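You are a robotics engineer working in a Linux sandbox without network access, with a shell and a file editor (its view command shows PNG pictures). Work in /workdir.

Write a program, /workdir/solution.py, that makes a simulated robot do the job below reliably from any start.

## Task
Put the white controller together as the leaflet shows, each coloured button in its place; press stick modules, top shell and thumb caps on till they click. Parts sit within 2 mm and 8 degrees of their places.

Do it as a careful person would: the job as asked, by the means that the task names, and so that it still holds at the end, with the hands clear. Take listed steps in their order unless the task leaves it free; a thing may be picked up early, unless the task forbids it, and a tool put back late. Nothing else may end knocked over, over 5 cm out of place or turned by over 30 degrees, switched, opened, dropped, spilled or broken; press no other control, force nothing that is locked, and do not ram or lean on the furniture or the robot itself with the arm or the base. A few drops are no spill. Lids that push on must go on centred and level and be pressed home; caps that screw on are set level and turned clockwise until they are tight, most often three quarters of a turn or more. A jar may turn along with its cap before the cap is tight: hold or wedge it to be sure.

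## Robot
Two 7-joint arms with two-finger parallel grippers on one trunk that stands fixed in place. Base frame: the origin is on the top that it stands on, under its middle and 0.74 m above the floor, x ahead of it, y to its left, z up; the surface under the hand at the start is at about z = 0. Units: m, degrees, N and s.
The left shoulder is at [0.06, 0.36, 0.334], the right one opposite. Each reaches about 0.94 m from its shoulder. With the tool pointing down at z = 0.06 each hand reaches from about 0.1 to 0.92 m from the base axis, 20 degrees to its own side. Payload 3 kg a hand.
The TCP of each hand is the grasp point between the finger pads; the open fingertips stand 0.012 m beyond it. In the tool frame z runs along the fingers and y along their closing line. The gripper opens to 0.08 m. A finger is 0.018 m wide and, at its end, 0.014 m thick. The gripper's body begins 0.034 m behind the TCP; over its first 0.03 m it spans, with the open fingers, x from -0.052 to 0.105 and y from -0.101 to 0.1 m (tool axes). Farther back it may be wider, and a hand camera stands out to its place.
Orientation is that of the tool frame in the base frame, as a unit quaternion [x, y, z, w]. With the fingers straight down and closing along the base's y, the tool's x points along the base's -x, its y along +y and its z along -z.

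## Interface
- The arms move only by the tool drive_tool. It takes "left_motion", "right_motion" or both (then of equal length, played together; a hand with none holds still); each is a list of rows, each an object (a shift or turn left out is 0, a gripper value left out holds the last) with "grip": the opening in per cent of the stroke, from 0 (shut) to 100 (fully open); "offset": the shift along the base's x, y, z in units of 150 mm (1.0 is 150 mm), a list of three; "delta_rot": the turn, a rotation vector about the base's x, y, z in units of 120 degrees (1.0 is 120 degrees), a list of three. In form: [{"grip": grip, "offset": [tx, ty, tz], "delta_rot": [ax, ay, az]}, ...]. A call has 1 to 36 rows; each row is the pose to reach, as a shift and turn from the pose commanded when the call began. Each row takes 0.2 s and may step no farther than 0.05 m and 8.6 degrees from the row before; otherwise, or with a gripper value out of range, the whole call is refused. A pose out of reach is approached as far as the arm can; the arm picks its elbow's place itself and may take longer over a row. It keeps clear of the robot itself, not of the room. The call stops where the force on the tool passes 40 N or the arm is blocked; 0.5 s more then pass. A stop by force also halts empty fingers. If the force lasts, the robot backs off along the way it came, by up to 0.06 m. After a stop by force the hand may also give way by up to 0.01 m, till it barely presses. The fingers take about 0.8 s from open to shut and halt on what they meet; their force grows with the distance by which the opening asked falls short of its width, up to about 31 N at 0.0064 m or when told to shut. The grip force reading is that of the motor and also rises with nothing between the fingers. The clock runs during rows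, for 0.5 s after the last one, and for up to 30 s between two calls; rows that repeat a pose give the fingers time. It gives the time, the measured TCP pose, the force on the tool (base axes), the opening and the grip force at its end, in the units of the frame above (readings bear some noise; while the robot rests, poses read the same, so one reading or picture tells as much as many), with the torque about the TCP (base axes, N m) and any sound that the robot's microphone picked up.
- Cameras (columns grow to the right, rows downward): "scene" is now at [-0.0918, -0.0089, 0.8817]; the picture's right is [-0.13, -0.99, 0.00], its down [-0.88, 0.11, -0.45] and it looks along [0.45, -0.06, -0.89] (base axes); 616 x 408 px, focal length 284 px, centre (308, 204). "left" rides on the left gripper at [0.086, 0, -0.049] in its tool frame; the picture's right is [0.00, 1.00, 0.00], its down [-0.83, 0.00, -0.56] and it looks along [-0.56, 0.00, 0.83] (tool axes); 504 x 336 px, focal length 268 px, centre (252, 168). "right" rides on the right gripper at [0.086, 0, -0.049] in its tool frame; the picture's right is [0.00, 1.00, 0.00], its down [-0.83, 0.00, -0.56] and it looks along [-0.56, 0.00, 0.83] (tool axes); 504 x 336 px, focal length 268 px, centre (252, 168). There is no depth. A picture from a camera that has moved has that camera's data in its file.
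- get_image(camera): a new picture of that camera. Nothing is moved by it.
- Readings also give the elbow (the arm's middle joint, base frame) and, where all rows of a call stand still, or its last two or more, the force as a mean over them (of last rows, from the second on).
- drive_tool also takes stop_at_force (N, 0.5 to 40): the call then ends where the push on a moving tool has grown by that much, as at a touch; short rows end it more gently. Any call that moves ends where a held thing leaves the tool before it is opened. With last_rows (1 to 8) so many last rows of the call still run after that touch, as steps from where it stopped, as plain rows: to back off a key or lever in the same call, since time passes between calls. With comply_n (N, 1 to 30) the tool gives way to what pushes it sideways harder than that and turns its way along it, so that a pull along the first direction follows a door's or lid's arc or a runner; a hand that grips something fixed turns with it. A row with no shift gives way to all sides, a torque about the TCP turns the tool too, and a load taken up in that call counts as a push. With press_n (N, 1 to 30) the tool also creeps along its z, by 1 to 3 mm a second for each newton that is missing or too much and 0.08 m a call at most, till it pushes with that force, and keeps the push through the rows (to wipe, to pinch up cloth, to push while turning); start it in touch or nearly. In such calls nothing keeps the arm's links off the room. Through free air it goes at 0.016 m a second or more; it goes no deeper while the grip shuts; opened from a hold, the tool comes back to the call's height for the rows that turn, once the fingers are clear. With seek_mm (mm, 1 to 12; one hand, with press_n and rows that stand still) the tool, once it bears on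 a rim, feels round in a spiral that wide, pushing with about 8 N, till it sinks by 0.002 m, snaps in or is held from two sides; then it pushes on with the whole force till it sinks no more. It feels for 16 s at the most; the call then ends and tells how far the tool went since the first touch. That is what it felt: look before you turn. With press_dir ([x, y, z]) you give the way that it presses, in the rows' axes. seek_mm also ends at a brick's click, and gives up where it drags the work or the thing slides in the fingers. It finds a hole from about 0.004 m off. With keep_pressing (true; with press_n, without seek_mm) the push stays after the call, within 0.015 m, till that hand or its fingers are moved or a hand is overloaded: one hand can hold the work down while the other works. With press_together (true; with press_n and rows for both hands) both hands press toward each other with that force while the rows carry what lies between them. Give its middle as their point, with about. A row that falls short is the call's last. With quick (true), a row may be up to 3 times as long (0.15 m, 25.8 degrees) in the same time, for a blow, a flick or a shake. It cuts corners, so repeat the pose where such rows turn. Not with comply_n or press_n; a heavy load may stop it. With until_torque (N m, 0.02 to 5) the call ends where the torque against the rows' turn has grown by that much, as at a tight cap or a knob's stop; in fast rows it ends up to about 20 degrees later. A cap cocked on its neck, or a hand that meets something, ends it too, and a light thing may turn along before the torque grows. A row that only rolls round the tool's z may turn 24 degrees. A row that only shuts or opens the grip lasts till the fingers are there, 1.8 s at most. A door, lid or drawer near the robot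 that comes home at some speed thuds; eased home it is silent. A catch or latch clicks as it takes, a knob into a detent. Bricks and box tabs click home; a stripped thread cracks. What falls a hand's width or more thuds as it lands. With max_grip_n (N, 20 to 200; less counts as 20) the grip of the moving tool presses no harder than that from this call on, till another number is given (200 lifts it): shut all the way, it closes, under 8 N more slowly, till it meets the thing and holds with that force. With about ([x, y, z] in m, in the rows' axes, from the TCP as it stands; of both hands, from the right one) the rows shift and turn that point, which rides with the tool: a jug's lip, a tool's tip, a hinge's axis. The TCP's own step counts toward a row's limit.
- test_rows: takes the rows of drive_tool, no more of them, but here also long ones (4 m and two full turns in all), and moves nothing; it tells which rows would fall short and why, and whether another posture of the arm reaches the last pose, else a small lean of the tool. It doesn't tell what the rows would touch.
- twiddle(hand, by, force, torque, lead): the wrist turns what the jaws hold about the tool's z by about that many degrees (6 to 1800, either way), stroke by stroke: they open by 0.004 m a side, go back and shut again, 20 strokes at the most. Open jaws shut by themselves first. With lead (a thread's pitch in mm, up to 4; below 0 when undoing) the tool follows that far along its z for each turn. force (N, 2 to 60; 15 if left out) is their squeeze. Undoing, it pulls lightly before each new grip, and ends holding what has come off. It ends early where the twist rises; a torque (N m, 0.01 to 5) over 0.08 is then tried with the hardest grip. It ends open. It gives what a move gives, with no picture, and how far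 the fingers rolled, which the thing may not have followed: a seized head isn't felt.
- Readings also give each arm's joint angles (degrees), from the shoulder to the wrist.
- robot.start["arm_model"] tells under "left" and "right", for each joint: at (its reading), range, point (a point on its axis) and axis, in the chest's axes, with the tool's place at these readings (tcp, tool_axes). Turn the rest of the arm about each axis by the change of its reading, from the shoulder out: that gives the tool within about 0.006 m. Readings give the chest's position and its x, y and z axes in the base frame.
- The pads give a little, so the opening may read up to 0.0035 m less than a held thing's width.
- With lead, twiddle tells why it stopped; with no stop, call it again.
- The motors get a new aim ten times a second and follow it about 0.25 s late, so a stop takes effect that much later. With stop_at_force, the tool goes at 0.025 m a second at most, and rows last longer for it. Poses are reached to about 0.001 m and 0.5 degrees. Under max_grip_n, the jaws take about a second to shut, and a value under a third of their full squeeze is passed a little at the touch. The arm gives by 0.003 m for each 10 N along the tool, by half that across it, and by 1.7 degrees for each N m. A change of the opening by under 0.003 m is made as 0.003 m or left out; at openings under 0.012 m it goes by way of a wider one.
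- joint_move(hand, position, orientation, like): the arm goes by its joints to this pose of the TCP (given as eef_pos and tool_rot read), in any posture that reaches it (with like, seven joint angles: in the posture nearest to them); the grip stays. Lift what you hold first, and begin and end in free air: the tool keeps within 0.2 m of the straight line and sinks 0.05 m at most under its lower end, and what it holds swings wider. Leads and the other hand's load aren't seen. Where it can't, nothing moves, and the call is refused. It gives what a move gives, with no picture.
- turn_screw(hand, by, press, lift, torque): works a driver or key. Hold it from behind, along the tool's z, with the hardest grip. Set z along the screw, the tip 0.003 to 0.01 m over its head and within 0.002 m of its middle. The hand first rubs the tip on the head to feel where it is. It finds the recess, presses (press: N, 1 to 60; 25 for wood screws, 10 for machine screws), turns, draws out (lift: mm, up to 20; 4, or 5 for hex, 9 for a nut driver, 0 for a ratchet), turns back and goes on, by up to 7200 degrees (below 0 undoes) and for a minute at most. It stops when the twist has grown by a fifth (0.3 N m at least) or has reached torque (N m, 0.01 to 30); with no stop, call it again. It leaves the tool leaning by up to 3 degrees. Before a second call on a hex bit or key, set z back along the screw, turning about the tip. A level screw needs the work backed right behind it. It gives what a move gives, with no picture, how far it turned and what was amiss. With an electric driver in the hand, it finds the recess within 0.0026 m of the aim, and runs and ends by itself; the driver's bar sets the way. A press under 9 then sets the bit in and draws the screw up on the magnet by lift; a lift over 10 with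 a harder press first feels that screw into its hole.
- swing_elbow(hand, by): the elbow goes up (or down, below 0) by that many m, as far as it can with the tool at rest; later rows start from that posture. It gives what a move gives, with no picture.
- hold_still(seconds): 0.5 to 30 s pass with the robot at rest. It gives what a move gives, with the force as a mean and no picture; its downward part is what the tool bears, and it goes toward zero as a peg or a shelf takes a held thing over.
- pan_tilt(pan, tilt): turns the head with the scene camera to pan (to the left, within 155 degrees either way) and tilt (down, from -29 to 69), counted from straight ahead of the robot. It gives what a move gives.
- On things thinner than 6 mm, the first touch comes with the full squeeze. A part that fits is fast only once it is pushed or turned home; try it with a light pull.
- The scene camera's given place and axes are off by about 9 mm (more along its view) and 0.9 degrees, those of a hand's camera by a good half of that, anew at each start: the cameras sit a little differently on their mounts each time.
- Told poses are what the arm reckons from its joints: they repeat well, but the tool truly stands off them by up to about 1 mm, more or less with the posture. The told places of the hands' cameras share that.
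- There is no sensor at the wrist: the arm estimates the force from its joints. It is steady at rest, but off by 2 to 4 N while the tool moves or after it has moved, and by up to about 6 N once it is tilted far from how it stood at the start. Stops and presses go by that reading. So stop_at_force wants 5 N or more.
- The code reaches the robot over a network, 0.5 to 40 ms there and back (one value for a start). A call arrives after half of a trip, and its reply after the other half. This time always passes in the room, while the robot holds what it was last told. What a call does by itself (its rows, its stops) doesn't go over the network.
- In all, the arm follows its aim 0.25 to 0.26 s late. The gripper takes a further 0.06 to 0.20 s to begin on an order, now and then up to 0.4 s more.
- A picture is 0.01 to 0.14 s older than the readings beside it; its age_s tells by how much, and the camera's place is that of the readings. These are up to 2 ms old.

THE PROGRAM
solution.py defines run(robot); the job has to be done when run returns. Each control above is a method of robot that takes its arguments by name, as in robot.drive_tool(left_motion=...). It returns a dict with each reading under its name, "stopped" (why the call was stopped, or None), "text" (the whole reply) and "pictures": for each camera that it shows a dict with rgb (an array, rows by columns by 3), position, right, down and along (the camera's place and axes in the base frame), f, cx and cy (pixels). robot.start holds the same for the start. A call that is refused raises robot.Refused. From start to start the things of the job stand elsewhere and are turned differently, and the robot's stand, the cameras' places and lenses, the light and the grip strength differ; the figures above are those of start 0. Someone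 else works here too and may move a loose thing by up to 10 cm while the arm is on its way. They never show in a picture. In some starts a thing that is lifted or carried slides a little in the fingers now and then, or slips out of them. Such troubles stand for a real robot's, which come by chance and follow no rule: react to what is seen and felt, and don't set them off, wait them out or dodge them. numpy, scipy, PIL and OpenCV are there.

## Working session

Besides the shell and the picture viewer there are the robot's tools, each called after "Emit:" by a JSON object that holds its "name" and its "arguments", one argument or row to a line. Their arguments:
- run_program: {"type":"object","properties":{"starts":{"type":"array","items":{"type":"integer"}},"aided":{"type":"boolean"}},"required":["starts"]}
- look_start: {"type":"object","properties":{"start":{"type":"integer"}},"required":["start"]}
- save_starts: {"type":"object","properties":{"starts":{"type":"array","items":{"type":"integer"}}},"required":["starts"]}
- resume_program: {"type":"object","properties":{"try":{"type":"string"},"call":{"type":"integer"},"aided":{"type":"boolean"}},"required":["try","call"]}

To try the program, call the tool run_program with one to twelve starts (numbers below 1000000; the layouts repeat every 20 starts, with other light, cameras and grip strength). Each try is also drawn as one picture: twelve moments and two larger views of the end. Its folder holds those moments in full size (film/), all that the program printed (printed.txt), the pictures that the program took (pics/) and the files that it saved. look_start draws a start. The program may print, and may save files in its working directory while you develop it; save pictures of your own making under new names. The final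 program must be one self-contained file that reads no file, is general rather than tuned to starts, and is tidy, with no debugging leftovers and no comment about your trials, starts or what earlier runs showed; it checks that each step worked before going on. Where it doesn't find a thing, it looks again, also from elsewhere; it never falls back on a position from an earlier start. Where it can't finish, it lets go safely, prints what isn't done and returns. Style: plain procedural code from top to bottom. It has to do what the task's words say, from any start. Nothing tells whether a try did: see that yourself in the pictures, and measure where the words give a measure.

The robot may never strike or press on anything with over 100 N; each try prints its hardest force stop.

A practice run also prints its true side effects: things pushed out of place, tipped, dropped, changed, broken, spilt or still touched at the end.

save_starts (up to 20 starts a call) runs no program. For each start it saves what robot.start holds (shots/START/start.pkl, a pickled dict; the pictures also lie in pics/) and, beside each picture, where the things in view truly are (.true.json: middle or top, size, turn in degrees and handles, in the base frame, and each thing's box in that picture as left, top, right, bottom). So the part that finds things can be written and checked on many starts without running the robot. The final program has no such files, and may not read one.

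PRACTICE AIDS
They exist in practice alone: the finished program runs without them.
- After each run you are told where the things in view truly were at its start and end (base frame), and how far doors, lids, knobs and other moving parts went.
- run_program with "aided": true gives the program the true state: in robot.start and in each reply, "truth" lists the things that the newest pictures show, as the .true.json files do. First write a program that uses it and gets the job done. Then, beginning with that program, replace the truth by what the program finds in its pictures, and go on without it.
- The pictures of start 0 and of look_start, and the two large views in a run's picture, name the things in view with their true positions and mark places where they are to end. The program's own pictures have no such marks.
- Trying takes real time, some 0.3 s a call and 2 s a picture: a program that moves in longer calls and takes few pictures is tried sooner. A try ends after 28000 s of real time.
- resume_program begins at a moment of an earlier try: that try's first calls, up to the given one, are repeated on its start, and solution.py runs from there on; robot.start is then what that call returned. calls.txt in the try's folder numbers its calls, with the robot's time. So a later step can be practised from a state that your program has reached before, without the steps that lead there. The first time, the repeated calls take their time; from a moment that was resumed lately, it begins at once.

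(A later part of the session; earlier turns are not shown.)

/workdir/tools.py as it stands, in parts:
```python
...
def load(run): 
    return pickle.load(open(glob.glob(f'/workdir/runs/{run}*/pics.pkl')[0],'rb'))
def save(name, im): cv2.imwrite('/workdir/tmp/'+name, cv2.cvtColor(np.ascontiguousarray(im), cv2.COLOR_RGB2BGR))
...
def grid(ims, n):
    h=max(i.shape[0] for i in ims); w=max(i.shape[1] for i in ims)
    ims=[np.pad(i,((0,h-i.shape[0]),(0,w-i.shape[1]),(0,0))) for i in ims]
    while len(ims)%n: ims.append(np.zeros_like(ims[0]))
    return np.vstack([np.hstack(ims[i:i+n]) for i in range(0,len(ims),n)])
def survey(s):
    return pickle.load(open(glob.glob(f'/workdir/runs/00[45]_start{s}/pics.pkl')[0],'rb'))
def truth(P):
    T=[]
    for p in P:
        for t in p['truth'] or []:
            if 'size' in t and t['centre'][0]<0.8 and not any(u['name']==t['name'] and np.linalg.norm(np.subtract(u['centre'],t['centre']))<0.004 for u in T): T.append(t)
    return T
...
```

View /workdir/start0/pics/000_scene.png

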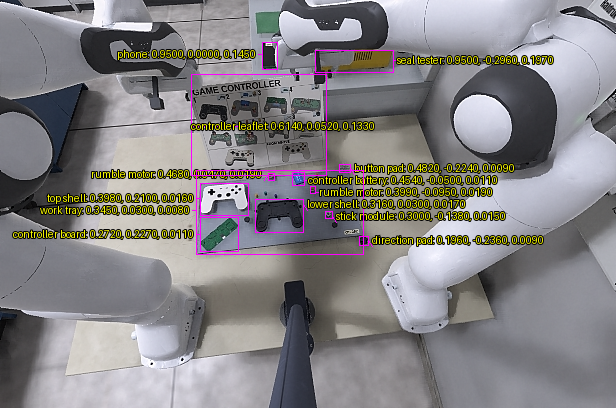

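```bash
cd /workdir && cat > t0.py <<'E'
from dev import *
for s in range(20):
    P=survey(s); T=truth(P)
    print('== layout',s)
    print('  '+'; '.join('%s(%d,%d,%.0f) %s y%d'%(t['name'].replace('controller ','')[:14],t['centre'][0]*1000,t['centre'][1]*1000,t['centre'][2]*1000,'x'.join('%.0f'%(1000*a) for a in t['size']) if ('shell' not in t['name'] and 'tray' not in t['name'] and 'board' not in t['name']) else '',t.get('turn',t.get('yaw',0))) for t in T))
print(T[0],T[1])
E
python t0.py
```

```text
== layout 0
  rumble motor(468,47,19) 20x20x24 y63; rumble motor(399,-95,19) 20x20x24 y-167; battery(454,-50,11) 46x30x8 y-166; board(272,227,11)  y129; button pad(482,-224,9) 40x40x6 y-94; direction pad(196,-236,9) 24x24x18 y-86; stick module(300,-138,15) 16x16x22 y-66; top shell(398,210,16)  y-90; leaflet(614,52,133) 420x193x265 y-87; work tray(345,30,8)  y-90; lower shell(316,30,17)  y-90; orange button(456,-118,16) 10x10x17 y-125; yellow button(397,100,16) 10x10x17 y-143; purple button(388,34,16) 10x10x17 y165; teal button(403,69,16) 10x10x17 y-32; thumb cap(310,135,14) 19x19x14 y81; stick module(323,-181,15) 16x16x22 y-135; thumb cap(257,-150,14) 19x19x14 y-90
== layout 1
  battery(469,-274,11) 46x30x8 y41; board(273,110,11)  y-90; button pad(277,-406,3) 40x40x6 y-101; direction pad(348,-424,9) 24x24x18 y-78; top shell(397,110,16)  y-90; leaflet(613,-98,133) 420x193x265 y-90; work tray(345,-70,8)  y-90; lower shell(316,-70,17)  y-90; rumble motor(411,-209,19) 20x20x24 y-135; rumble motor(469,-20,19) 20x20x24 y50; yellow button(460,-146,16) 10x10x17 y144; purple button(388,-112,16) 10x10x17 y-20; orange button(413,-42,16) 10x10x17 y1; teal button(470,82,16) 10x10x17 y21; stick module(309,-183,15) 16x16x22 y36; thumb cap(257,-200,14) 19x19x14 y-90; stick module(313,-250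,18) 16x16x22 y-90; thumb cap(257,-250,14) 19x19x14 y-90
== layout 2
  rumble motor(450,-109,19) 20x20x24 y-173; rumble motor(440,-36,19) 20x20x24 y-70; battery(373,-112,11) 46x30x8 y-90; board(273,210,11)  y-90; button pad(487,-226,7) 40x40x6 y36; yellow button(453,49,16) 10x10x17 y-23; orange button(487,105,9) 10x10x17 y52; teal button(483,-92,9) 10x10x17 y76; direction pad(417,-295,9) 24x24x18 y23; stick module(313,-100,18) 16x16x22 y-90; stick module(313,-150,18) 16x16x22 y-90; top shell(398,210,16)  y-90; thumb cap(257,-100,14) 19x19x14 y-90; thumb cap(257,-150,14) 19x19x14 y-90; leaflet(609,46,133) 420x193x265 y-90; lower shell(316,30,17)  y-90; work tray(345,30,8)  y-90; purple button(392,-70,16) 10x10x17 y-150
== layout 3
  rumble motor(454,8,19) 20x20x24 y-156; rumble motor(401,60,19) 20x20x24 y18; battery(390,-149,11) 46x30x8 y25; board(295,221,11)  y-78; button pad(281,-248,8) 40x40x6 y-35; teal button(463,84,16) 10x10x17 y140; direction pad(457,-272,9) 24x24x18 y82; top shell(397,210,16)  y-90; leaflet(599,66,133) 420x193x265 y-92; work tray(345,30,8)  y-90; lower shell(316,30,17)  y-90; yellow button(413,25,16) 10x10x17 y77; purple button(434,-42,16) 10x10x17 y35; orange button(385,12,16) 10x10x17 y-95; stick module(325,-88,15) 16x16x22 y0; thumb cap(257,-100,14) 19x19x14 y-90; stick module(313,-150,18) 16x16x22 y-90; thumb cap(262,-135,14) 19x19x14 y-117
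== layout 4
  rumble motor(499,-18,10) 20x20x24 y-98; rumble motor(439,-7,19) 20x20x24 y-163; battery(393,-96,11) 46x30x8 y-36; board(259,149,11)  y-3; button pad(362,-225,10) 40x40x6 y28; direction pad(485,-192,13) 24x24x18 y178; top shell(398,210,16)  y-90; leaflet(608,16,133) 420x193x265 y-90; work tray(345,30,8)  y-90; lower shell(316,30,17)  y-90; teal button(430,85,16) 10x10x17 y170; yellow button(399,-40,16) 10x10x17 y-65; orange button(487,233,9) 10x10x17 y-162; stick module(319,-76,15) 16x16x22 y-169; thumb cap(271,-115,14) 19x19x14 y77; purple button(339,-138,16) 10x10x17 y108; stick module(313,-150,18) 16x16x22 y-90; thumb cap(278,-176,14) 19x19x14 y88
== layout 5
  rumble motor(488,-27,12) 20x20x24 y-112; rumble motor(473,55,19) 20x20x24 y-139; battery(373,-112,11) 46x30x8 y-90; board(273,210,11)  y-90; button pad(279,-212,10) 40x40x6 y123; purple button(437,7,16) 10x10x17 y-88; orange button(457,-123,16) 10x10x17 y-78; direction pad(300,-321,9) 24x24x18 y-3; top shell(398,210,16)  y-90; leaflet(618,34,133) 420x193x265 y-89; work tray(345,30,8)  y-90; lower shell(316,30,17)  y-90; yellow button(412,-27,16) 10x10x17 y79; teal button(415,-94,16) 10x10x17 y-49; stick module(313,-100,18) 16x16x22 y-90; thumb cap(257,-100,14) 19x19x14 y-90; stick module(288,-137,15) 16x16x22 y136; thumb cap(257,-150,14) 19x19x14 y-90
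== layout 6
  rumble motor(504,-17,10) 20x20x24 y-94; battery(373,-112,11) 46x30x8 y-90; board(273,210,11)  y-90; button pad(222,-289,3) 40x40x6 y-150; yellow button(489,229,9) 10x10x17 y-21; direction pad(163,-251,9) 24x24x18 y176; top shell(398,210,16)  y-90; leaflet(616,-14,133) 420x193x265 y-91; work tray(345,30,8)  y-90; lower shell(316,30,17)  y-90; purple button(467,-70,16) 10x10x17 y-123; teal button(464,-126,16) 10x10x17 y-141; rumble motor(426,88,19) 20x20x24 y107; stick module(324,-78,15) 16x16x22 y-150; thumb cap(257,-100,14) 19x19x14 y-90; orange button(379,-158,16) 10x10x17 y93; stick module(294,-164,15) 16x16x22 y-120; thumb cap(257,-150,14) 19x19x14 y-90
== layout 7
  rumble motor(486,-135,12) 20x20x24 y176; battery(373,-112,11) 46x30x8 y-90; board(267,191,11)  y52; button pad(399,-208,10) 40x40x6 y-157; orange button(486,-49,9) 10x10x17 y24; direction pad(308,-251,13) 24x24x18 y114; top shell(398,210,16)  y-90; leaflet(615,-6,133) 420x193x265 y-88; work tray(345,30,8)  y-90; lower shell(316,30,17)  y-90; rumble motor(435,-156,19) 20x20x24 y-4; yellow button(399,59,16) 10x10x17 y-146; purple button(392,-5,16) 10x10x17 y102; teal button(395,-50,16) 10x10x17 y-56; stick module(313,-100,18) 16x16x22 y-90; thumb cap(271,-106,14) 19x19x14 y-177; stick module(313,-150,18) 16x16x22 y-90; thumb cap(257,-150,14) 19x19x14 y-90
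== layout 8
  rumble motor(417,-154,19) 20x20x24 y96; rumble motor(395,50,19) 20x20x24 y126; battery(474,-162,11) 46x30x8 y50; board(273,210,11)  y-90; button pad(247,-239,10) 40x40x6 y-133; direction pad(499,-258,9) 24x24x18 y-27; stick module(305,-87,15) 16x16x22 y-176; stick module(313,-150,18) 16x16x22 y-90; top shell(407,238,16)  y85; thumb cap(257,-150,14) 19x19x14 y-90; leaflet(621,56,133) 420x193x265 y-89; work tray(345,30,8)  y-90; lower shell(316,30,17)  y-90; yellow button(450,-71,16) 10x10x17 y-43; purple button(330,227,16) 10x10x17 y63; orange button(418,-74,16) 10x10x17 y-45; teal button(420,94,16) 10x10x17 y6; thumb cap(257,-100,14) 19x19x14 y-90
== layout 9
  rumble motor(411,103,19) 20x20x24 y-50; battery(373,-112,11) 46x30x8 y-90; board(273,210,11)  y-90; button pad(264,-331,3) 40x40x6 y14; purple button(489,-34,9) 10x10x17 y-122; orange button(483,-162,9) 10x10x17 y-105; direction pad(385,-213,16) 24x24x18 y-20; top shell(405,213,16)  y12; leaflet(610,30,133) 420x193x265 y-90; work tray(345,30,8)  y-90; lower shell(316,30,17)  y-90; rumble motor(454,-123,19) 20x20x24 y92; yellow button(416,37,16) 10x10x17 y-58; teal button(473,60,16) 10x10x17 y45; stick module(313,-100,18) 16x16x22 y-90; thumb cap(257,-76,14) 19x19x14 y176; stick module(313,-150,18) 16x16x22 y-90; thumb cap(272,-159,14) 19x19x14 y14
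== layout 10
  rumble motor(470,-41,19) 20x20x24 y1; rumble motor(498,15,10) 20x20x24 y88; battery(409,-150,11) 46x30x8 y-118; board(262,212,11)  y78; button pad(449,-279,3) 40x40x6 y-110; teal button(472,-128,16) 10x10x17 y-125; direction pad(375,-324,9) 24x24x18 y89; stick module(313,-100,18) 16x16x22 y-90; stick module(314,-138,15) 16x16x22 y-113; top shell(397,210,16)  y-90; thumb cap(257,-100,14) 19x19x14 y-90; thumb cap(258,-159,14) 19x19x14 y56; leaflet(621,38,133) 420x193x265 y-91; work tray(345,30,8)  y-90; lower shell(316,30,17)  y-90; yellow button(460,78,16) 10x10x17 y-139; purple button(468,208,16) 10x10x17 y-36; orange button(406,56,16) 10x10x17 y-36
== layout 11
  rumble motor(436,-177,12) 20x20x24 y-115; rumble motor(436,-98,12) 20x20x24 y-29; battery(395,-43,11) 46x30x8 y16; board(225,200,11)  y59; button pad(158,-276,3) 40x40x6 y-96; direction pad(384,-312,9) 24x24x18 y110; top shell(381,205,16)  y-84; leaflet(569,35,133) 420x193x265 y-89; work tray(295,30,8)  y-90; lower shell(266,30,17)  y-90; yellow button(340,-75,16) 10x10x17 y72; purple button(346,-26,16) 10x10x17 y83; orange button(341,46,16) 10x10x17 y-89; stick module(252,-85,15) 16x16x22 y166; thumb cap(205,-116,14) 19x19x14 y-94; teal button(311,-141,16) 10x10x17 y119; stick module(258,-136,15) 16x16x22 y29; thumb cap(207,-150,14) 19x19x14 y-90
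== layout 12
  rumble motor(470,-113,19) 20x20x24 y141; battery(373,-162,11) 46x30x8 y-90; board(273,160,11)  y-90; button pad(280,-364,3) 40x40x6 y-76; orange button(489,-26,9) 10x10x17 y91; direction pad(399,-324,9) 24x24x18 y150; top shell(380,173,16)  y82; leaflet(610,-20,133) 420x193x265 y-90; work tray(345,-20,8)  y-90; lower shell(316,-20,17)  y-90; rumble motor(433,-205,19) 20x20x24 y-90; purple button(463,38,16) 10x10x17 y-74; yellow button(396,5,16) 10x10x17 y-179; teal button(469,102,16) 10x10x17 y5; thumb cap(257,-150,14) 19x19x14 y-90; stick module(298,-174,15) 16x16x22 y-30; stick module(297,-213,15) 16x16x22 y-49; thumb cap(257,-200,14) 19x19x14 y-90; top shell(379,143,16)  y82
== layout 13
  rumble motor(503,-123,10) 20x20x24 y-93; rumble motor(439,-95,19) 20x20x24 y-27; battery(373,-112,11) 46x30x8 y-90; board(255,217,11)  y-171; button pad(471,-231,10) 40x40x6 y-79; direction pad(343,-211,16) 24x24x18 y86; stick module(289,-93,15) 16x16x22 y122; top shell(398,210,16)  y-90; leaflet(621,34,133) 420x193x265 y-90; lower shell(316,30,17)  y-90; work tray(345,30,8)  y-90; yellow button(464,-29,16) 10x10x17 y2; orange button(461,104,16) 10x10x17 y-11; purple button(408,-79,16) 10x10x17 y80; teal button(412,-6,16) 10x10x17 y-85; thumb cap(257,-100,14) 19x19x14 y-90; stick module(302,-151,15) 16x16x22 y-78; thumb cap(257,-150,14) 19x19x14 y-90
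== layout 14
  rumble motor(404,40,19) 20x20x24 y18; rumble motor(464,-149,19) 20x20x24 y-116; battery(402,-41,11) 46x30x8 y-107; board(273,210,11)  y-90; button pad(373,-195,10) 40x40x6 y-90; orange button(486,-46,9) 10x10x17 y-50; direction pad(396,-294,9) 24x24x18 y32; top shell(397,210,16)  y-90; leaflet(608,3,133) 420x193x265 y-90; work tray(345,30,8)  y-90; lower shell(316,30,17)  y-90; yellow button(462,8,16) 10x10x17 y-179; purple button(353,-90,16) 10x10x17 y-14; teal button(469,94,16) 10x10x17 y96; stick module(313,-100,18) 16x16x22 y-90; thumb cap(275,-84,14) 19x19x14 y-172; stick module(313,-150,18) 16x16x22 y-90; thumb cap(257,-150,14) 19x19x14 y-90
== layout 15
  rumble motor(395,25,19) 20x20x24 y106; rumble motor(441,-96,19) 20x20x24 y33; battery(423,82,11) 46x30x8 y-136; board(296,232,11)  y-81; button pad(236,-208,10) 40x40x6 y77; orange button(484,15,5) 10x10x17 y-92; teal button(421,-28,16) 10x10x17 y162; direction pad(437,-300,9) 24x24x18 y66; stick module(328,-87,15) 16x16x22 y63; stick module(313,-150,18) 16x16x22 y-90; top shell(397,210,16)  y-90; leaflet(614,26,133) 420x193x265 y-90; work tray(345,30,8)  y-90; lower shell(316,30,17)  y-90; thumb cap(257,-100,14) 19x19x14 y-90; purple button(405,-58,16) 10x10x17 y180; yellow button(373,-144,16) 10x10x17 y2; thumb cap(270,-141,14) 19x19x14 y-96
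== layout 16
  rumble motor(491,96,10) 20x20x24 y-89; rumble motor(394,78,19) 20x20x24 y-74; battery(444,-39,11) 46x30x8 y64; board(273,210,11)  y-90; button pad(477,-196,10) 40x40x6 y-1; orange button(460,45,16) 10x10x17 y22; direction pad(442,-309,9) 24x24x18 y57; top shell(398,210,16)  y-90; leaflet(618,60,133) 420x193x265 y-88; work tray(345,30,8)  y-90; lower shell(316,30,17)  y-90; yellow button(427,-98,16) 10x10x17 y-158; teal button(448,-129,16) 10x10x17 y-3; purple button(341,-131,16) 10x10x17 y158; stick module(313,-100,18) 16x16x22 y-90; thumb cap(257,-100,14) 19x19x14 y-90; stick module(313,-150,18) 16x16x22 y-90; thumb cap(278,-149,14) 19x19x14 y73
== layout 17
  rumble motor(401,96,19) 20x20x24 y156; rumble motor(471,-123,19) 20x20x24 y59; battery(406,-128,11) 46x30x8 y171; board(259,192,11)  y23; button pad(348,-282,3) 40x40x6 y71; yellow button(429,-44,16) 10x10x17 y79; purple button(484,-45,5) 10x10x17 y-89; orange button(443,30,16) 10x10x17 y-5; teal button(465,-18,16) 10x10x17 y174; direction pad(448,-219,16) 24x24x18 y-13; top shell(398,210,16)  y-90; leaflet(604,23,133) 420x193x265 y-88; work tray(345,30,8)  y-90; lower shell(316,30,17)  y-90; stick module(313,-100,18) 16x16x22 y-90; thumb cap(267,-84,14) 19x19x14 y-65; stick module(294,-137,15) 16x16x22 y152; thumb cap(257,-150,14) 19x19x14 y-90
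== layout 18
  rumble motor(412,-118,19) 20x20x24 y39; battery(334,-114,11) 46x30x8 y164; board(233,214,11)  y109; button pad(397,-230,10) 40x40x6 y-100; direction pad(276,-244,15) 24x24x18 y52; top shell(347,210,16)  y-90; leaflet(560,30,133) 420x193x265 y-90; work tray(295,30,8)  y-90; lower shell(266,30,17)  y-90; rumble motor(436,136,12) 20x20x24 y135; yellow button(399,-38,16) 10x10x17 y49; teal button(422,29,16) 10x10x17 y174; purple button(358,-39,16) 10x10x17 y100; orange button(442,193,5) 10x10x17 y91; stick module(243,-92,15) 16x16x22 y50; thumb cap(207,-100,14) 19x19x14 y-90; stick module(263,-150,18) 16x16x22 y-90; thumb cap(207,-150,14) 19x19x14 y-90
== layout 19
  battery(407,97,11) 46x30x8 y164; board(209,186,11)  y-87; button pad(283,-280,3) 40x40x6 y-17; direction pad(180,-196,16) 24x24x18 y-102; top shell(348,210,16)  y-90; leaflet(567,13,133) 420x193x265 y-90; rumble motor(413,-129,19) 20x20x24 y99; work tray(295,30,8)  y-90; lower shell(266,30,17)  y-90; rumble motor(416,-24,19) 20x20x24 y-171; yellow button(412,16,16) 10x10x17 y24; purple button(344,44,16) 10x10x17 y-71; orange button(352,-108,16) 10x10x17 y-136; teal button(434,236,5) 10x10x17 y94; stick module(264,-80,15) 16x16x22 y173; thumb cap(207,-100,14) 19x19x14 y-90; stick module(242,-144,15) 16x16x22 y-78; thumb cap(207,-150,14) 19x19x14 y-90
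{'name': 'controller battery', 'centre': [0.407, 0.097, 0.011], 'size': [0.046, 0.03, 0.008], 'yaw': 164.0, 'tilt': 0, 'foot_top_z': [0.007, 0.015]} {'name': 'controller board', 'centre': [0.209, 0.186, 0.011], 'size': [0.126, 0.046, 0.007], 'yaw': -87.0, 'tilt': 0, 'foot_top_z': [0.007, 0.014]}
```

```bash
cd /workdir && cat > t1.py <<'E'
from dev import *
P=survey(18)
save('ov18.png',grid([p['rgb'][::-1,::-1] for p in P[3:6]]+[P[2]['rgb'][::-1,::-1]]+[p['rgb'][::-1,::-1] for p in P[6:14]],3))
E
python t1.py
```

```text
(no output)
```

View /workdir/tmp/ov18.png

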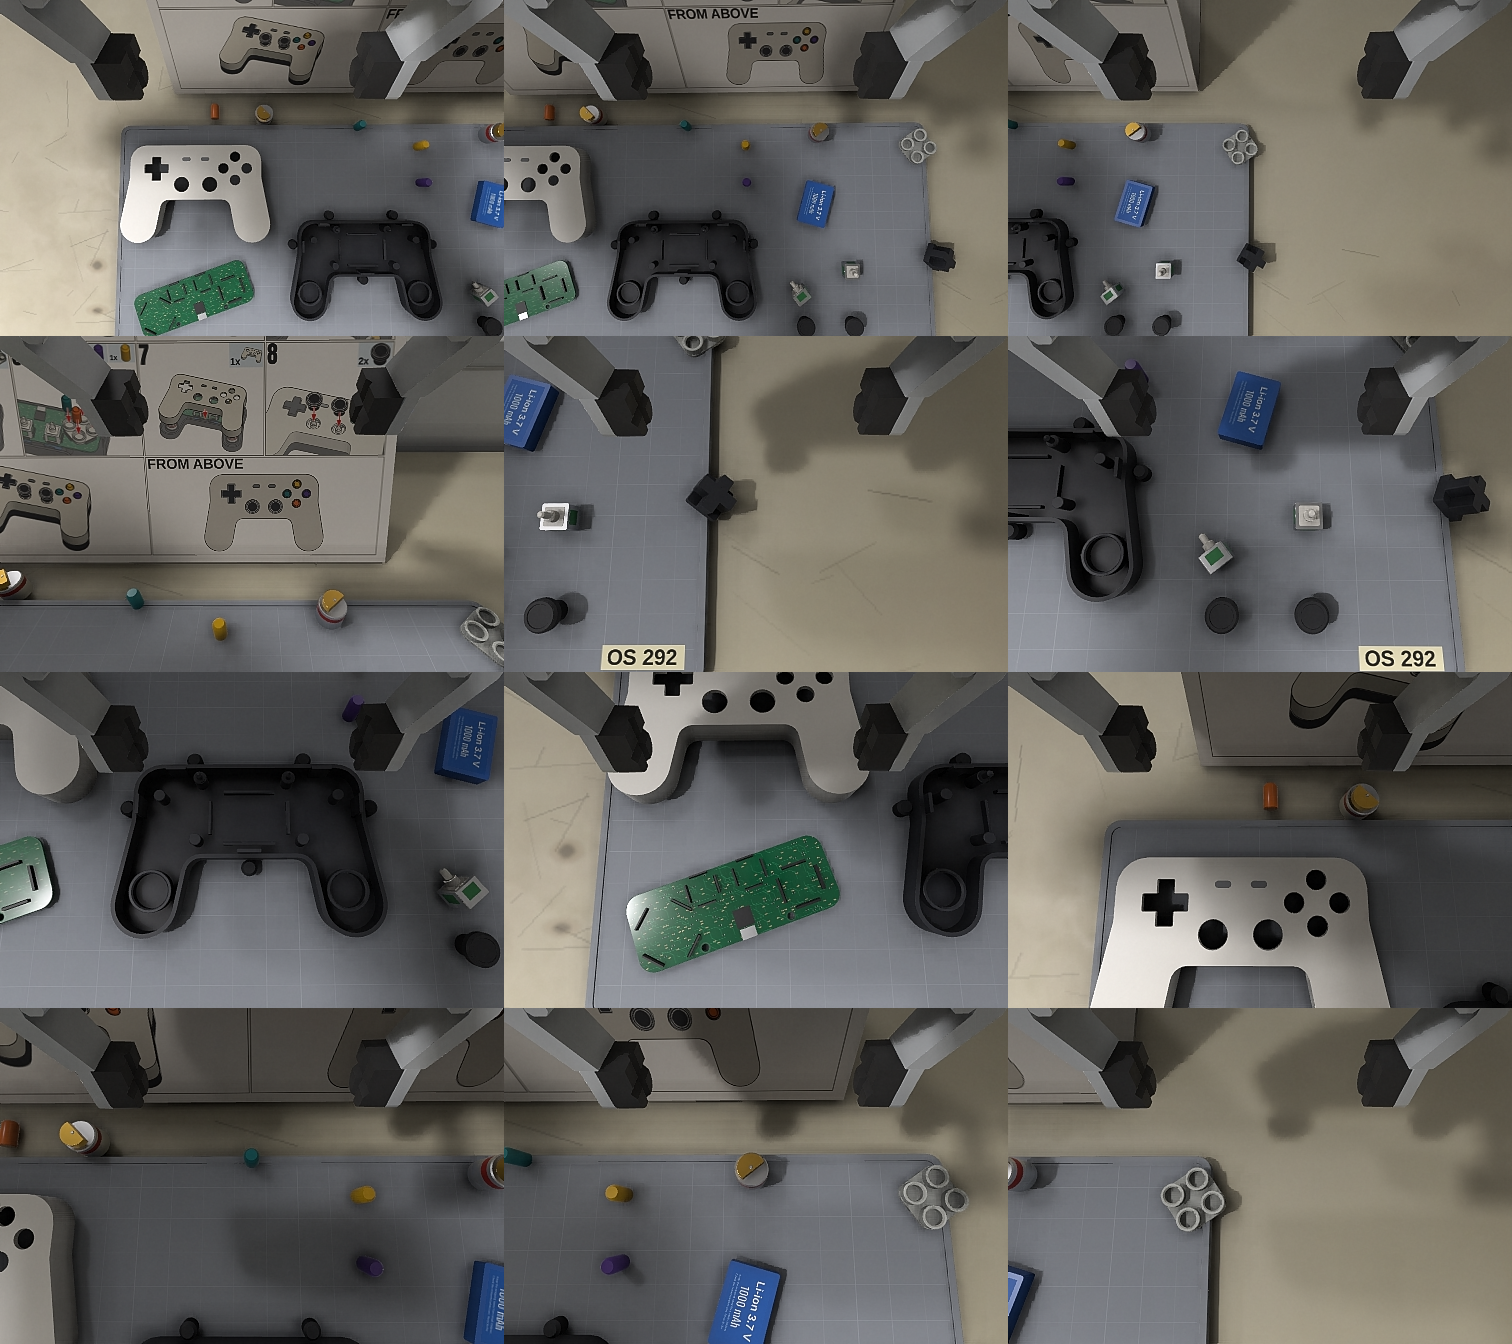

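```bash
cd /workdir && head -c 5000 runs/010_start14/printed.txt; echo; tail -c 4500 runs/011_start14/printed.txt
```

```text
base [337.88  30.05   6.96] [ -0.01   0.01 -89.89] 0.6888823427929115 [[-0.01154, -0.82773, -0.56105, 80.94855], [0.99992, -0.00663, -0.01079, -4.71996], [0.00521, -0.56113, 0.82774, -46.22472], [0.0, 0.0, 0.0, 1.0]]
[[ 0.   0.   0.   0.   0.   0.   0.   0.   1.   1.   1.   1.   1.   1.   1.   1.   1.   1.   1.   1.   1.   1.   1.   1.   0.2  0.4  0.4  0.4  0.4  0.4 -0.7 -0.7]
 [ 0.   0.   0.   0.   0.   0.   0.   0.   0.1  0.1  0.1  0.1  0.1  0.1  0.1  0.1  0.1  0.1  0.1  0.1  0.1  0.1  0.1  0.1  0.1  0.1  0.1  0.1  0.1  0.1  0.   0. ]
 [ 0.   0.   0.   0.   0.   0.   0.   0.  -0.1  0.   0.   0.   0.   0.   0.   0.   0.   0.   0.   0.   0.   0.   0.   0.   0.  -0.1 -0.1 -0.1 -0.1 -0.1 -0.3 -0.3]]
[[ 0.   0.   0.   0.   0.2  0.2  0.2  0.2  0.2  0.2  0.2  0.2  0.2  0.2 -0.2 -0.1 -0.1 -0.1 -0.1 -0.1  0.1  0.   0.   0.   0.   0.   0.   0.   0.   0.3  0.2  0.2]
 [ 0.   0.   0.   0.   1.   0.9  0.9  0.9  0.9  0.9  0.9  0.9  0.9  0.9  2.1  2.   2.   2.   2.   2.   0.6  0.6  0.6  0.6  0.6  0.6  0.6  0.6  0.6 -0.1 -0.1 -0.1]
 [ 0.   0.   0.   0.   0.4  0.4  0.4  0.4  0.4  0.4  0.4  0.4  0.4  0.4  0.   0.1  0.1  0.1  0.1  0.1  0.  -0.1  0.   0.   0.   0.   0.   0.   0.   0.1  0.   0. ]]
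0 battery
  found [401.6  -41.04   6.78] -106.7424091109232 0.8462780551564726
    at grasp 0 [ 0.4   0.14  0.22  0.    0.   -0.28] #84 [402.  -40.9  23. ] F [-0.2, 0.4, -1.5] gap 0.054 0.1 {'t': 76.8}
  open [ 0.2  -0.29 16.23] [ 0.36 -0.25 16.22] 0.8747391428212942
    closed #86 [401.9 -40.9  23.1] F [-0.2, 0.4, -1.5] gap 0.0448 35.4 {'t': 78.5}
  closed [ 0.03 -0.3  16.36] -90.14390905278931 0.8881214434549983
    lifted #89 [401.4 -41.1  75.2] F [-2.5, 1.1, -0.7] gap 0.0448 34.7 {'t': 80.8}
    hover #90 [334.2  30.7  56.2] F [-1.1, -0.9, -0.6] gap 0.0448 35.1 {'t': 83.0}
  in hand [ 0.   -0.29 16.38] [-0.   -0.06  0.03] 0.8859333798470743
  in hand free [-0.21 -0.26 16.53] [ 0.03 -0.18  0.1 ] 0.8969651164014264
  ref [ 0.05  0.11 -0.  ] -0.003285675893650364 0.6330556373271816
    above 5 [ 0.35 -0.25  6.39  0.36 -0.04 -0.02] #98 [335.3  30.2  32.6] F [0.2, -0.6, -0.2] gap 0.0448 35.5 {'t': 88.9}
    down True [ 0.15 -0.15 -0.41  0.24 -0.04  0.1 ] #99 [335.1  30.3  25.8] F [-1.1, -0.6, 0.9] gap 0.0448 34.8 {'t': 91.4}
    released #101 [335.2  30.5  24.6] F [-0.2, -0.2, -1.1] gap 0.0516 0.0 {'t': 92.6}
  result [-0.19 -3.02  3.21] [0.67 0.08 0.4 ] 0.7984267021537703
1 motor
  found [404.1   40.51   7.51] 18.25025323368878 0.625312990116094
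    at grasp 1 [-0.1   0.09 -0.11 -0.1  -0.13 -0.06] #117 [404.   40.6  30.4] F [-1.4, -0.9, -0.2] gap 0.028 0.0 {'t': 110.2}
  open [-0.17 -0.06 22.92] [ 0.01  0.08 22.89] 0.6044576682172415
    closed #119 [404.   40.6  30.4] F [-1.2, -0.5, 0.0] gap 0.0184 35.0 {'t': 111.4}
  closed [-0.22 -0.27 22.91] 179.8685381283335 0.659117280167276
    lifted #122 [403.7  40.2  74.5] F [-1.2, -0.3, -1.2] gap 0.0184 35.2 {'t': 113.6}
    hover #123 [289.2  88.2  62.7] F [-1.1, -1.0, 0.5] gap 0.0184 35.0 {'t': 117.7}
  in hand [-0.19 -0.17 22.93] [-0.03  0.02  0.05] 0.6749736123745467
  in hand free [-0.44 -0.13 23.28] [-0.62  0.21 -0.07] 0.6948677431836267
  ref [ 0.53  0.15 -0.03] 0.12527653149500395 0.6532480040557562
    above 4 [-0.25 -0.04  8.04  0.06 -0.02  0.12] #129 [289.7  88.3  40.8] F [-0.2, 0.0, -1.1] gap 0.0184 35.7 {'t': 121.9}
    down False [ 0.05 -0.34  0.74  0.06 -0.02  0.12] #130 [290.   88.   33.5] F [-0.7, -0.6, -0.2] gap 0.0184 34.6 {'stopped': "stopped in row 11 (right hand): the force on the tool changed by as much as was asked; the commanded pose now lies on the row's line, as far along as the tool got", 't': 124.6, 'stopped in row 11 (right hand)': "the force on the tool changed by as much as was asked; the commanded pose now lies on the row's line, as far along as the tool got"}
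    released #132 [290.   88.   33.5] F [-0.7, -0.7, -0.6] gap 0.0256 0.1 {'t': 125.8}
  result [-58.26 -47.4    2.92] [-0.18 -0.41 -0.06] 0.6368799035529983
2 motor
  found [ 464.04 -149.36    7.72] -115.7527612966922 0.5819560993945005
    at grasp 5 [-0.14 -0.04 -0.22  0.1   0.06  0.02] #148 [ 463.9 -149.4   30.5] F [-1.7, -0.3, -1.2] gap 0.0276 0.0 {'t': 139.8, 'stops so far': '1, the hardest at 40 N'}
  open [ 0.21  0.15 22.82] [-0.09 -0.14 22.78] 0.5853373771344028
    closed #150 [ 464.2 -149.5   31. ] F [-0.6, -0.1, 0.1] gap 0.0184 35.1 {'t': 141.0, 'stops so far': '1, the hardest at 40 N'}
  closed [ 0.08 -0.31 23.3 ] -180.10148852102418 0.6111671718391273
    lifted #153 [ 463.9 -149.2   75. ] F [-2.1, -1.8, -0.4] gap 0.0184 34.9 {'t': 143.3, 'stops so far': '1, the hardest at 40 N'}
    hover #154 [289.6 -28.1  62.8] F [-0.1, 0.4, 0.6] gap 0.0184 35.0 {'t': 146.4, 'stops so far': '1, the hardest at 40 N'}
  in hand [ 0.07 -0.23 23.32] [0.02 0.05 0.05] 0.6498756799182119
  in hand free [-0.3  -0.07 23.77] [-0.65  0.65 -0.02] 0.6889506598798929
  ref [ 0.2   0.32 -0.05] 0.07227121596052655 0.7279662656382737
    above 0 [ 0.01 -0.19  7.48  0.07  0.17 -0.2 ] #156 [290.  -28.4  40.6] F [-1.4, -
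 [274.9 -84.4  24.6] F [-1.2, 0.7, -1.4] gap 0.0276 0.1 {'t': '531.9'}
  open [ 0.03 -0.36 17.55] [-0.45 -0.12 17.52] 0.8063606776851963
    closed #242 [274.7 -84.5  25. ] F [-1.6, -0.3, 0.9] gap 0.0108 35.3 {'t': '533.1'}
  closed [ 0.25 -0.75 17.93] -179.97366894371208 0.4321705245912831
    lifted #245 [275.  -84.2  85.7] F [-1.6, 0.6, -1.7] gap 0.0108 34.7 {'t': '535.4'}
    hover #246 [324.2  44.6  86.1] F [-1.2, 1.1, -1.6] gap 0.0108 34.6 {'t': '538.0'}
  in hand [ 0.59 -1.84 17.94] [ 0.01 -0.01 -0.  ] 0.46963809558208913
  in hand free [ 0.1  -1.84 18.27] [ 0.01 -0.28 -0.  ] 0.4857982183593186
  ref [-0.12 -0.21  0.03] -0.026975519225160838 0.7903097901054806
    above 3 [ 0.11 -0.16 10.18  0.2   0.15  0.07] #251 [324.6  45.   66.1] F [-1.0, 0.7, -2.0] gap 0.0176 35.0 {'t': '541.4'}
    down False [0.21 0.14 2.48 0.2  0.15 0.07] #252 [324.7  45.3  58.4] F [-0.9, 0.8, -0.9] gap 0.0176 35.5 {'stopped': 'stopped in row 14 (r', 't': '544.7', 'stopped in row 14 (right hand)': "the force on the tool changed by as much as was asked; the commanded pose now lies on the row's line, as far along as the tool got"}
    press [0.41 0.34 2.28 0.2  0.15 0.07] #253 [324.9  45.5  58.2] F [-1.6, -0.2, 3.6] gap 0.0176 34.7 {'t': '545.8'}
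    press [0.51 0.44 2.08 0.2  0.15 0.07] #254 [325.   45.6  58. ] F [-3.9, -2.8, 10.0] gap 0.0176 35.2 {'t': '547.0'}
    press [0.51 0.14 1.08 0.28 0.07 0.07] #255 [325.   45.3  57. ] F [-2.0, -2.0, 13.0] gap 0.0176 34.7 {'t': '548.1', 'heard': 'snap'}
    press [0.61 0.34 0.98 0.45 0.07 0.07] #256 [325.1  45.5  56.9] F [-2.7, -2.7, 18.0] gap 0.0176 34.7 {'t': '549.2'}
    press [ 0.81  0.64  0.88  0.53 -0.01 -0.09] #257 [325.3  45.8  56.8] F [-3.8, -4.2, 23.6] gap 0.0176 34.6 {'t': '550.4'}
    press [ 0.81  1.04 -0.22  0.53 -0.01 -0.09] #258 [325.3  46.2  55.7] F [-4.1, -2.7, 25.5] gap 0.0176 34.8 {'t': '551.5'}
    released #261 [325.4  46.   55.8] F [-1.4, 1.6, -0.4] gap 0.0248 0.0 {'t': '554.5'}
  result [-15.18 -12.31  30.4 ] [-0.04  0.42  0.21] 0.5198926527840239
14 cap
  found [ 257.16 -149.67    7.09] -90.02176621500215 0.705954032812339
    at grasp 0 [ 0.14 -0.23  0.51  0.08 -0.08  0.1 ] #274 [ 257.3 -151.9   24.6] F [0.7, 2.1, -1.3] gap 0.0268 0.1 {'t': '566.1'}
  open [-1.78  0.15 17.56] [-2.19  0.18 17.51] 0.7776199598339839
    closed #276 [ 257.3 -151.9   24.8] F [0.2, 1.5, 1.1] gap 0.0104 34.2 {'t': '567.5'}
  closed [-2.04 -0.17 17.72] -180.22758331989144 0.47329562475438713
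    lifted #279 [ 257.  -152.9   61.6] F [-1.0, 1.5, -1.4] gap 0.0104 34.7 {'t': '569.7', 'right hand out of reach, approached as far as the arm can': 'row 2 (row 2: joint 4 at its end (1 is at the shoulder); short by 0.006 m and 0.0 degrees)'}
    hover #280 [325.   13.3  85.9] F [-0.9, 2.1, -1.0] gap 0.0104 34.9 {'t': '572.7'}
  in hand [-1.98 -0.42 17.72] [-0.01 -0.01 -0.  ] 0.48340439893955295
  in hand free [-1.88 -0.34 17.95] [-1.09 -0.41 -0.  ] 0.5014353808672843
  ref [-0.24  0.25  0.13] -0.019720532690968184 0.8120902385016134
    above 5 [ 0.02  0.46 10.   -0.07  0.11  0.13] #288 [325.1  13.8  65.8] F [-0.3, 1.7, -1.6] gap 0.0176 34.9 {'t': '578.3'}
    down False [ 0.02  0.86  1.9  -0.07  0.11  0.13] #289 [325.1  14.2  57.7] F [0.3, 1.9, -0.1] gap 0.0176 35.5 {'stopped': 'stopped in row 15 (r', 't': '581.8', 'stopped in row 15 (right hand)': "the force on the tool changed by as much as was asked; the commanded pose now lies on the row's line, as far along as the tool got"}
    press [0.22 0.46 1.8  0.01 0.03 0.13] #290 [325.3  13.8  57.6] F [-1.8, 1.2, 5.3] gap 0.0176 35.0 {'t': '582.9'}
    press [ 0.42  0.76  1.6   0.17 -0.13  0.13] #291 [325.5  14.1  57.4] F [-0.5, 1.7, 9.2] gap 0.0176 34.9 {'t': '584.1'}
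    press [-0.08  0.46  0.6   0.17 -0.13  0.13] #292 [325.   13.8  56.4] F [-1.3, -2.2, 13.2] gap 0.0176 35.0 {'t': '585.2', 'heard': 'snap'}
    press [-0.08  0.66  0.5   0.25 -0.21  0.13] #293 [325.   14.   56.3] F [-1.8, -2.1, 18.6] gap 0.0176 35.0 {'t': '586.4'}
    press [-0.08  0.76  0.3   0.41 -0.21  0.13] #294 [325.   14.1  56.1] F [-2.9, -3.5, 23.9] gap 0.0176 34.8 {'t': '587.5'}
    press [ 0.22  0.96 -0.7   0.41 -0.21  0.13] #295 [325.3  14.3  55.1] F [-1.3, -3.7, 24.5] gap 0.0176 34.7 {'t': '588.6'}
    press [ 0.42  1.56 -3.    0.41 -0.21  0.13] #296 [325.5  14.9  52.8] F [-3.6, -4.4, 26.9] gap 0.0176 35.0 {'t': '589.8'}
    released #299 [324.6  13.5  52.6] F [-0.2, -0.4, 3.4] gap 0.0244 0.1 {'t': '592.5'}
  result [ 14.25 -12.62  31.44] [-0.21  0.14  0.17] 0.6631507370949771
```

```bash
cd /workdir && cat > t1.py <<'E'
from dev import *
import pickle
P=load('009'); print([(i,p['name']) for i,p in enumerate(P)])
S=pickle.load(open('shots/0/start.pkl','rb')); print(S.keys()); print(S['arm_model']['right'])
ims=[pickle.load(open('shots/%d/start.pkl'%s,'rb'))['pictures']['scene']['rgb'][::2,::2] for s in range(20)]
save('scenes.png',grid(ims,5))
E
python t1.py
```

```text
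[(0, 'leaf'), (1, 'leaf'), (2, 'leaf'), (3, 'leaf'), (4, 'leaf'), (5, 'shell'), (6, 'shell'), (7, 'shell'), (8, 'shell'), (9, 'shell'), (10, 'shell'), (11, 'mod'), (12, 'mod'), (13, 'mod'), (14, 'mod'), (15, 'pad'), (16, 'pad'), (17, 'pad'), (18, 'pad'), (19, 'cap'), (20, 'cap'), (21, 'cap'), (22, 'cap'), (23, 'but'), (24, 'but'), (25, 'but')]
dict_keys(['stopped', 'text', 't', 'left_eef_pos', 'left_tool_rot', 'left_contact_force', 'left_torque', 'left_finger_gap', 'left_gripper_force', 'left_joint angles', 'left_elbow', 'right_eef_pos', 'right_tool_rot', 'right_contact_force', 'right_torque', 'right_finger_gap', 'right_gripper_force', 'right_joint angles', 'right_elbow', 'chest position', 'chest axes', 'head pan, tilt', 'pictures', 'arm_model'])
{'at': [21.11, 2.81, 4.77, 112.75, -0.26, 64.45, 26.0], 'range': [[-164.0, 164.0], [-99.0, 99.0], [-164.0, 164.0], [6.0, 174.0], [-164.0, 164.0], [-33.0, 179.0], [-209.0, 119.0]], 'point': [[0.06, -0.36, 0.0], [0.06, -0.36, 0.0], [0.0744, -0.3544, 0.3157], [0.1486, -0.3184, 0.3116], [0.4921, -0.1514, 0.2205], [0.4921, -0.1514, 0.2205], [0.5712, -0.1128, 0.1135]], 'axis': [[0.0, 0.0, 1.0], [-0.3602, 0.9329, 0.0], [0.0457, 0.0176, 0.9988], [-0.4365, 0.8997, 0.0041], [0.811, 0.3954, -0.4312], [-0.4382, 0.8989, 0.0], [0.0, 0.0, -1.0]], 'slides': [False, False, False, False, False, False, False], 'tcp': [0.5712, -0.1128, 0.0135], 'tool_axes': [[-1.0, 0.0003, 0.0], [0.0002, 1.0, 0.0], [0.0, 0.0, -1.0]]}
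```

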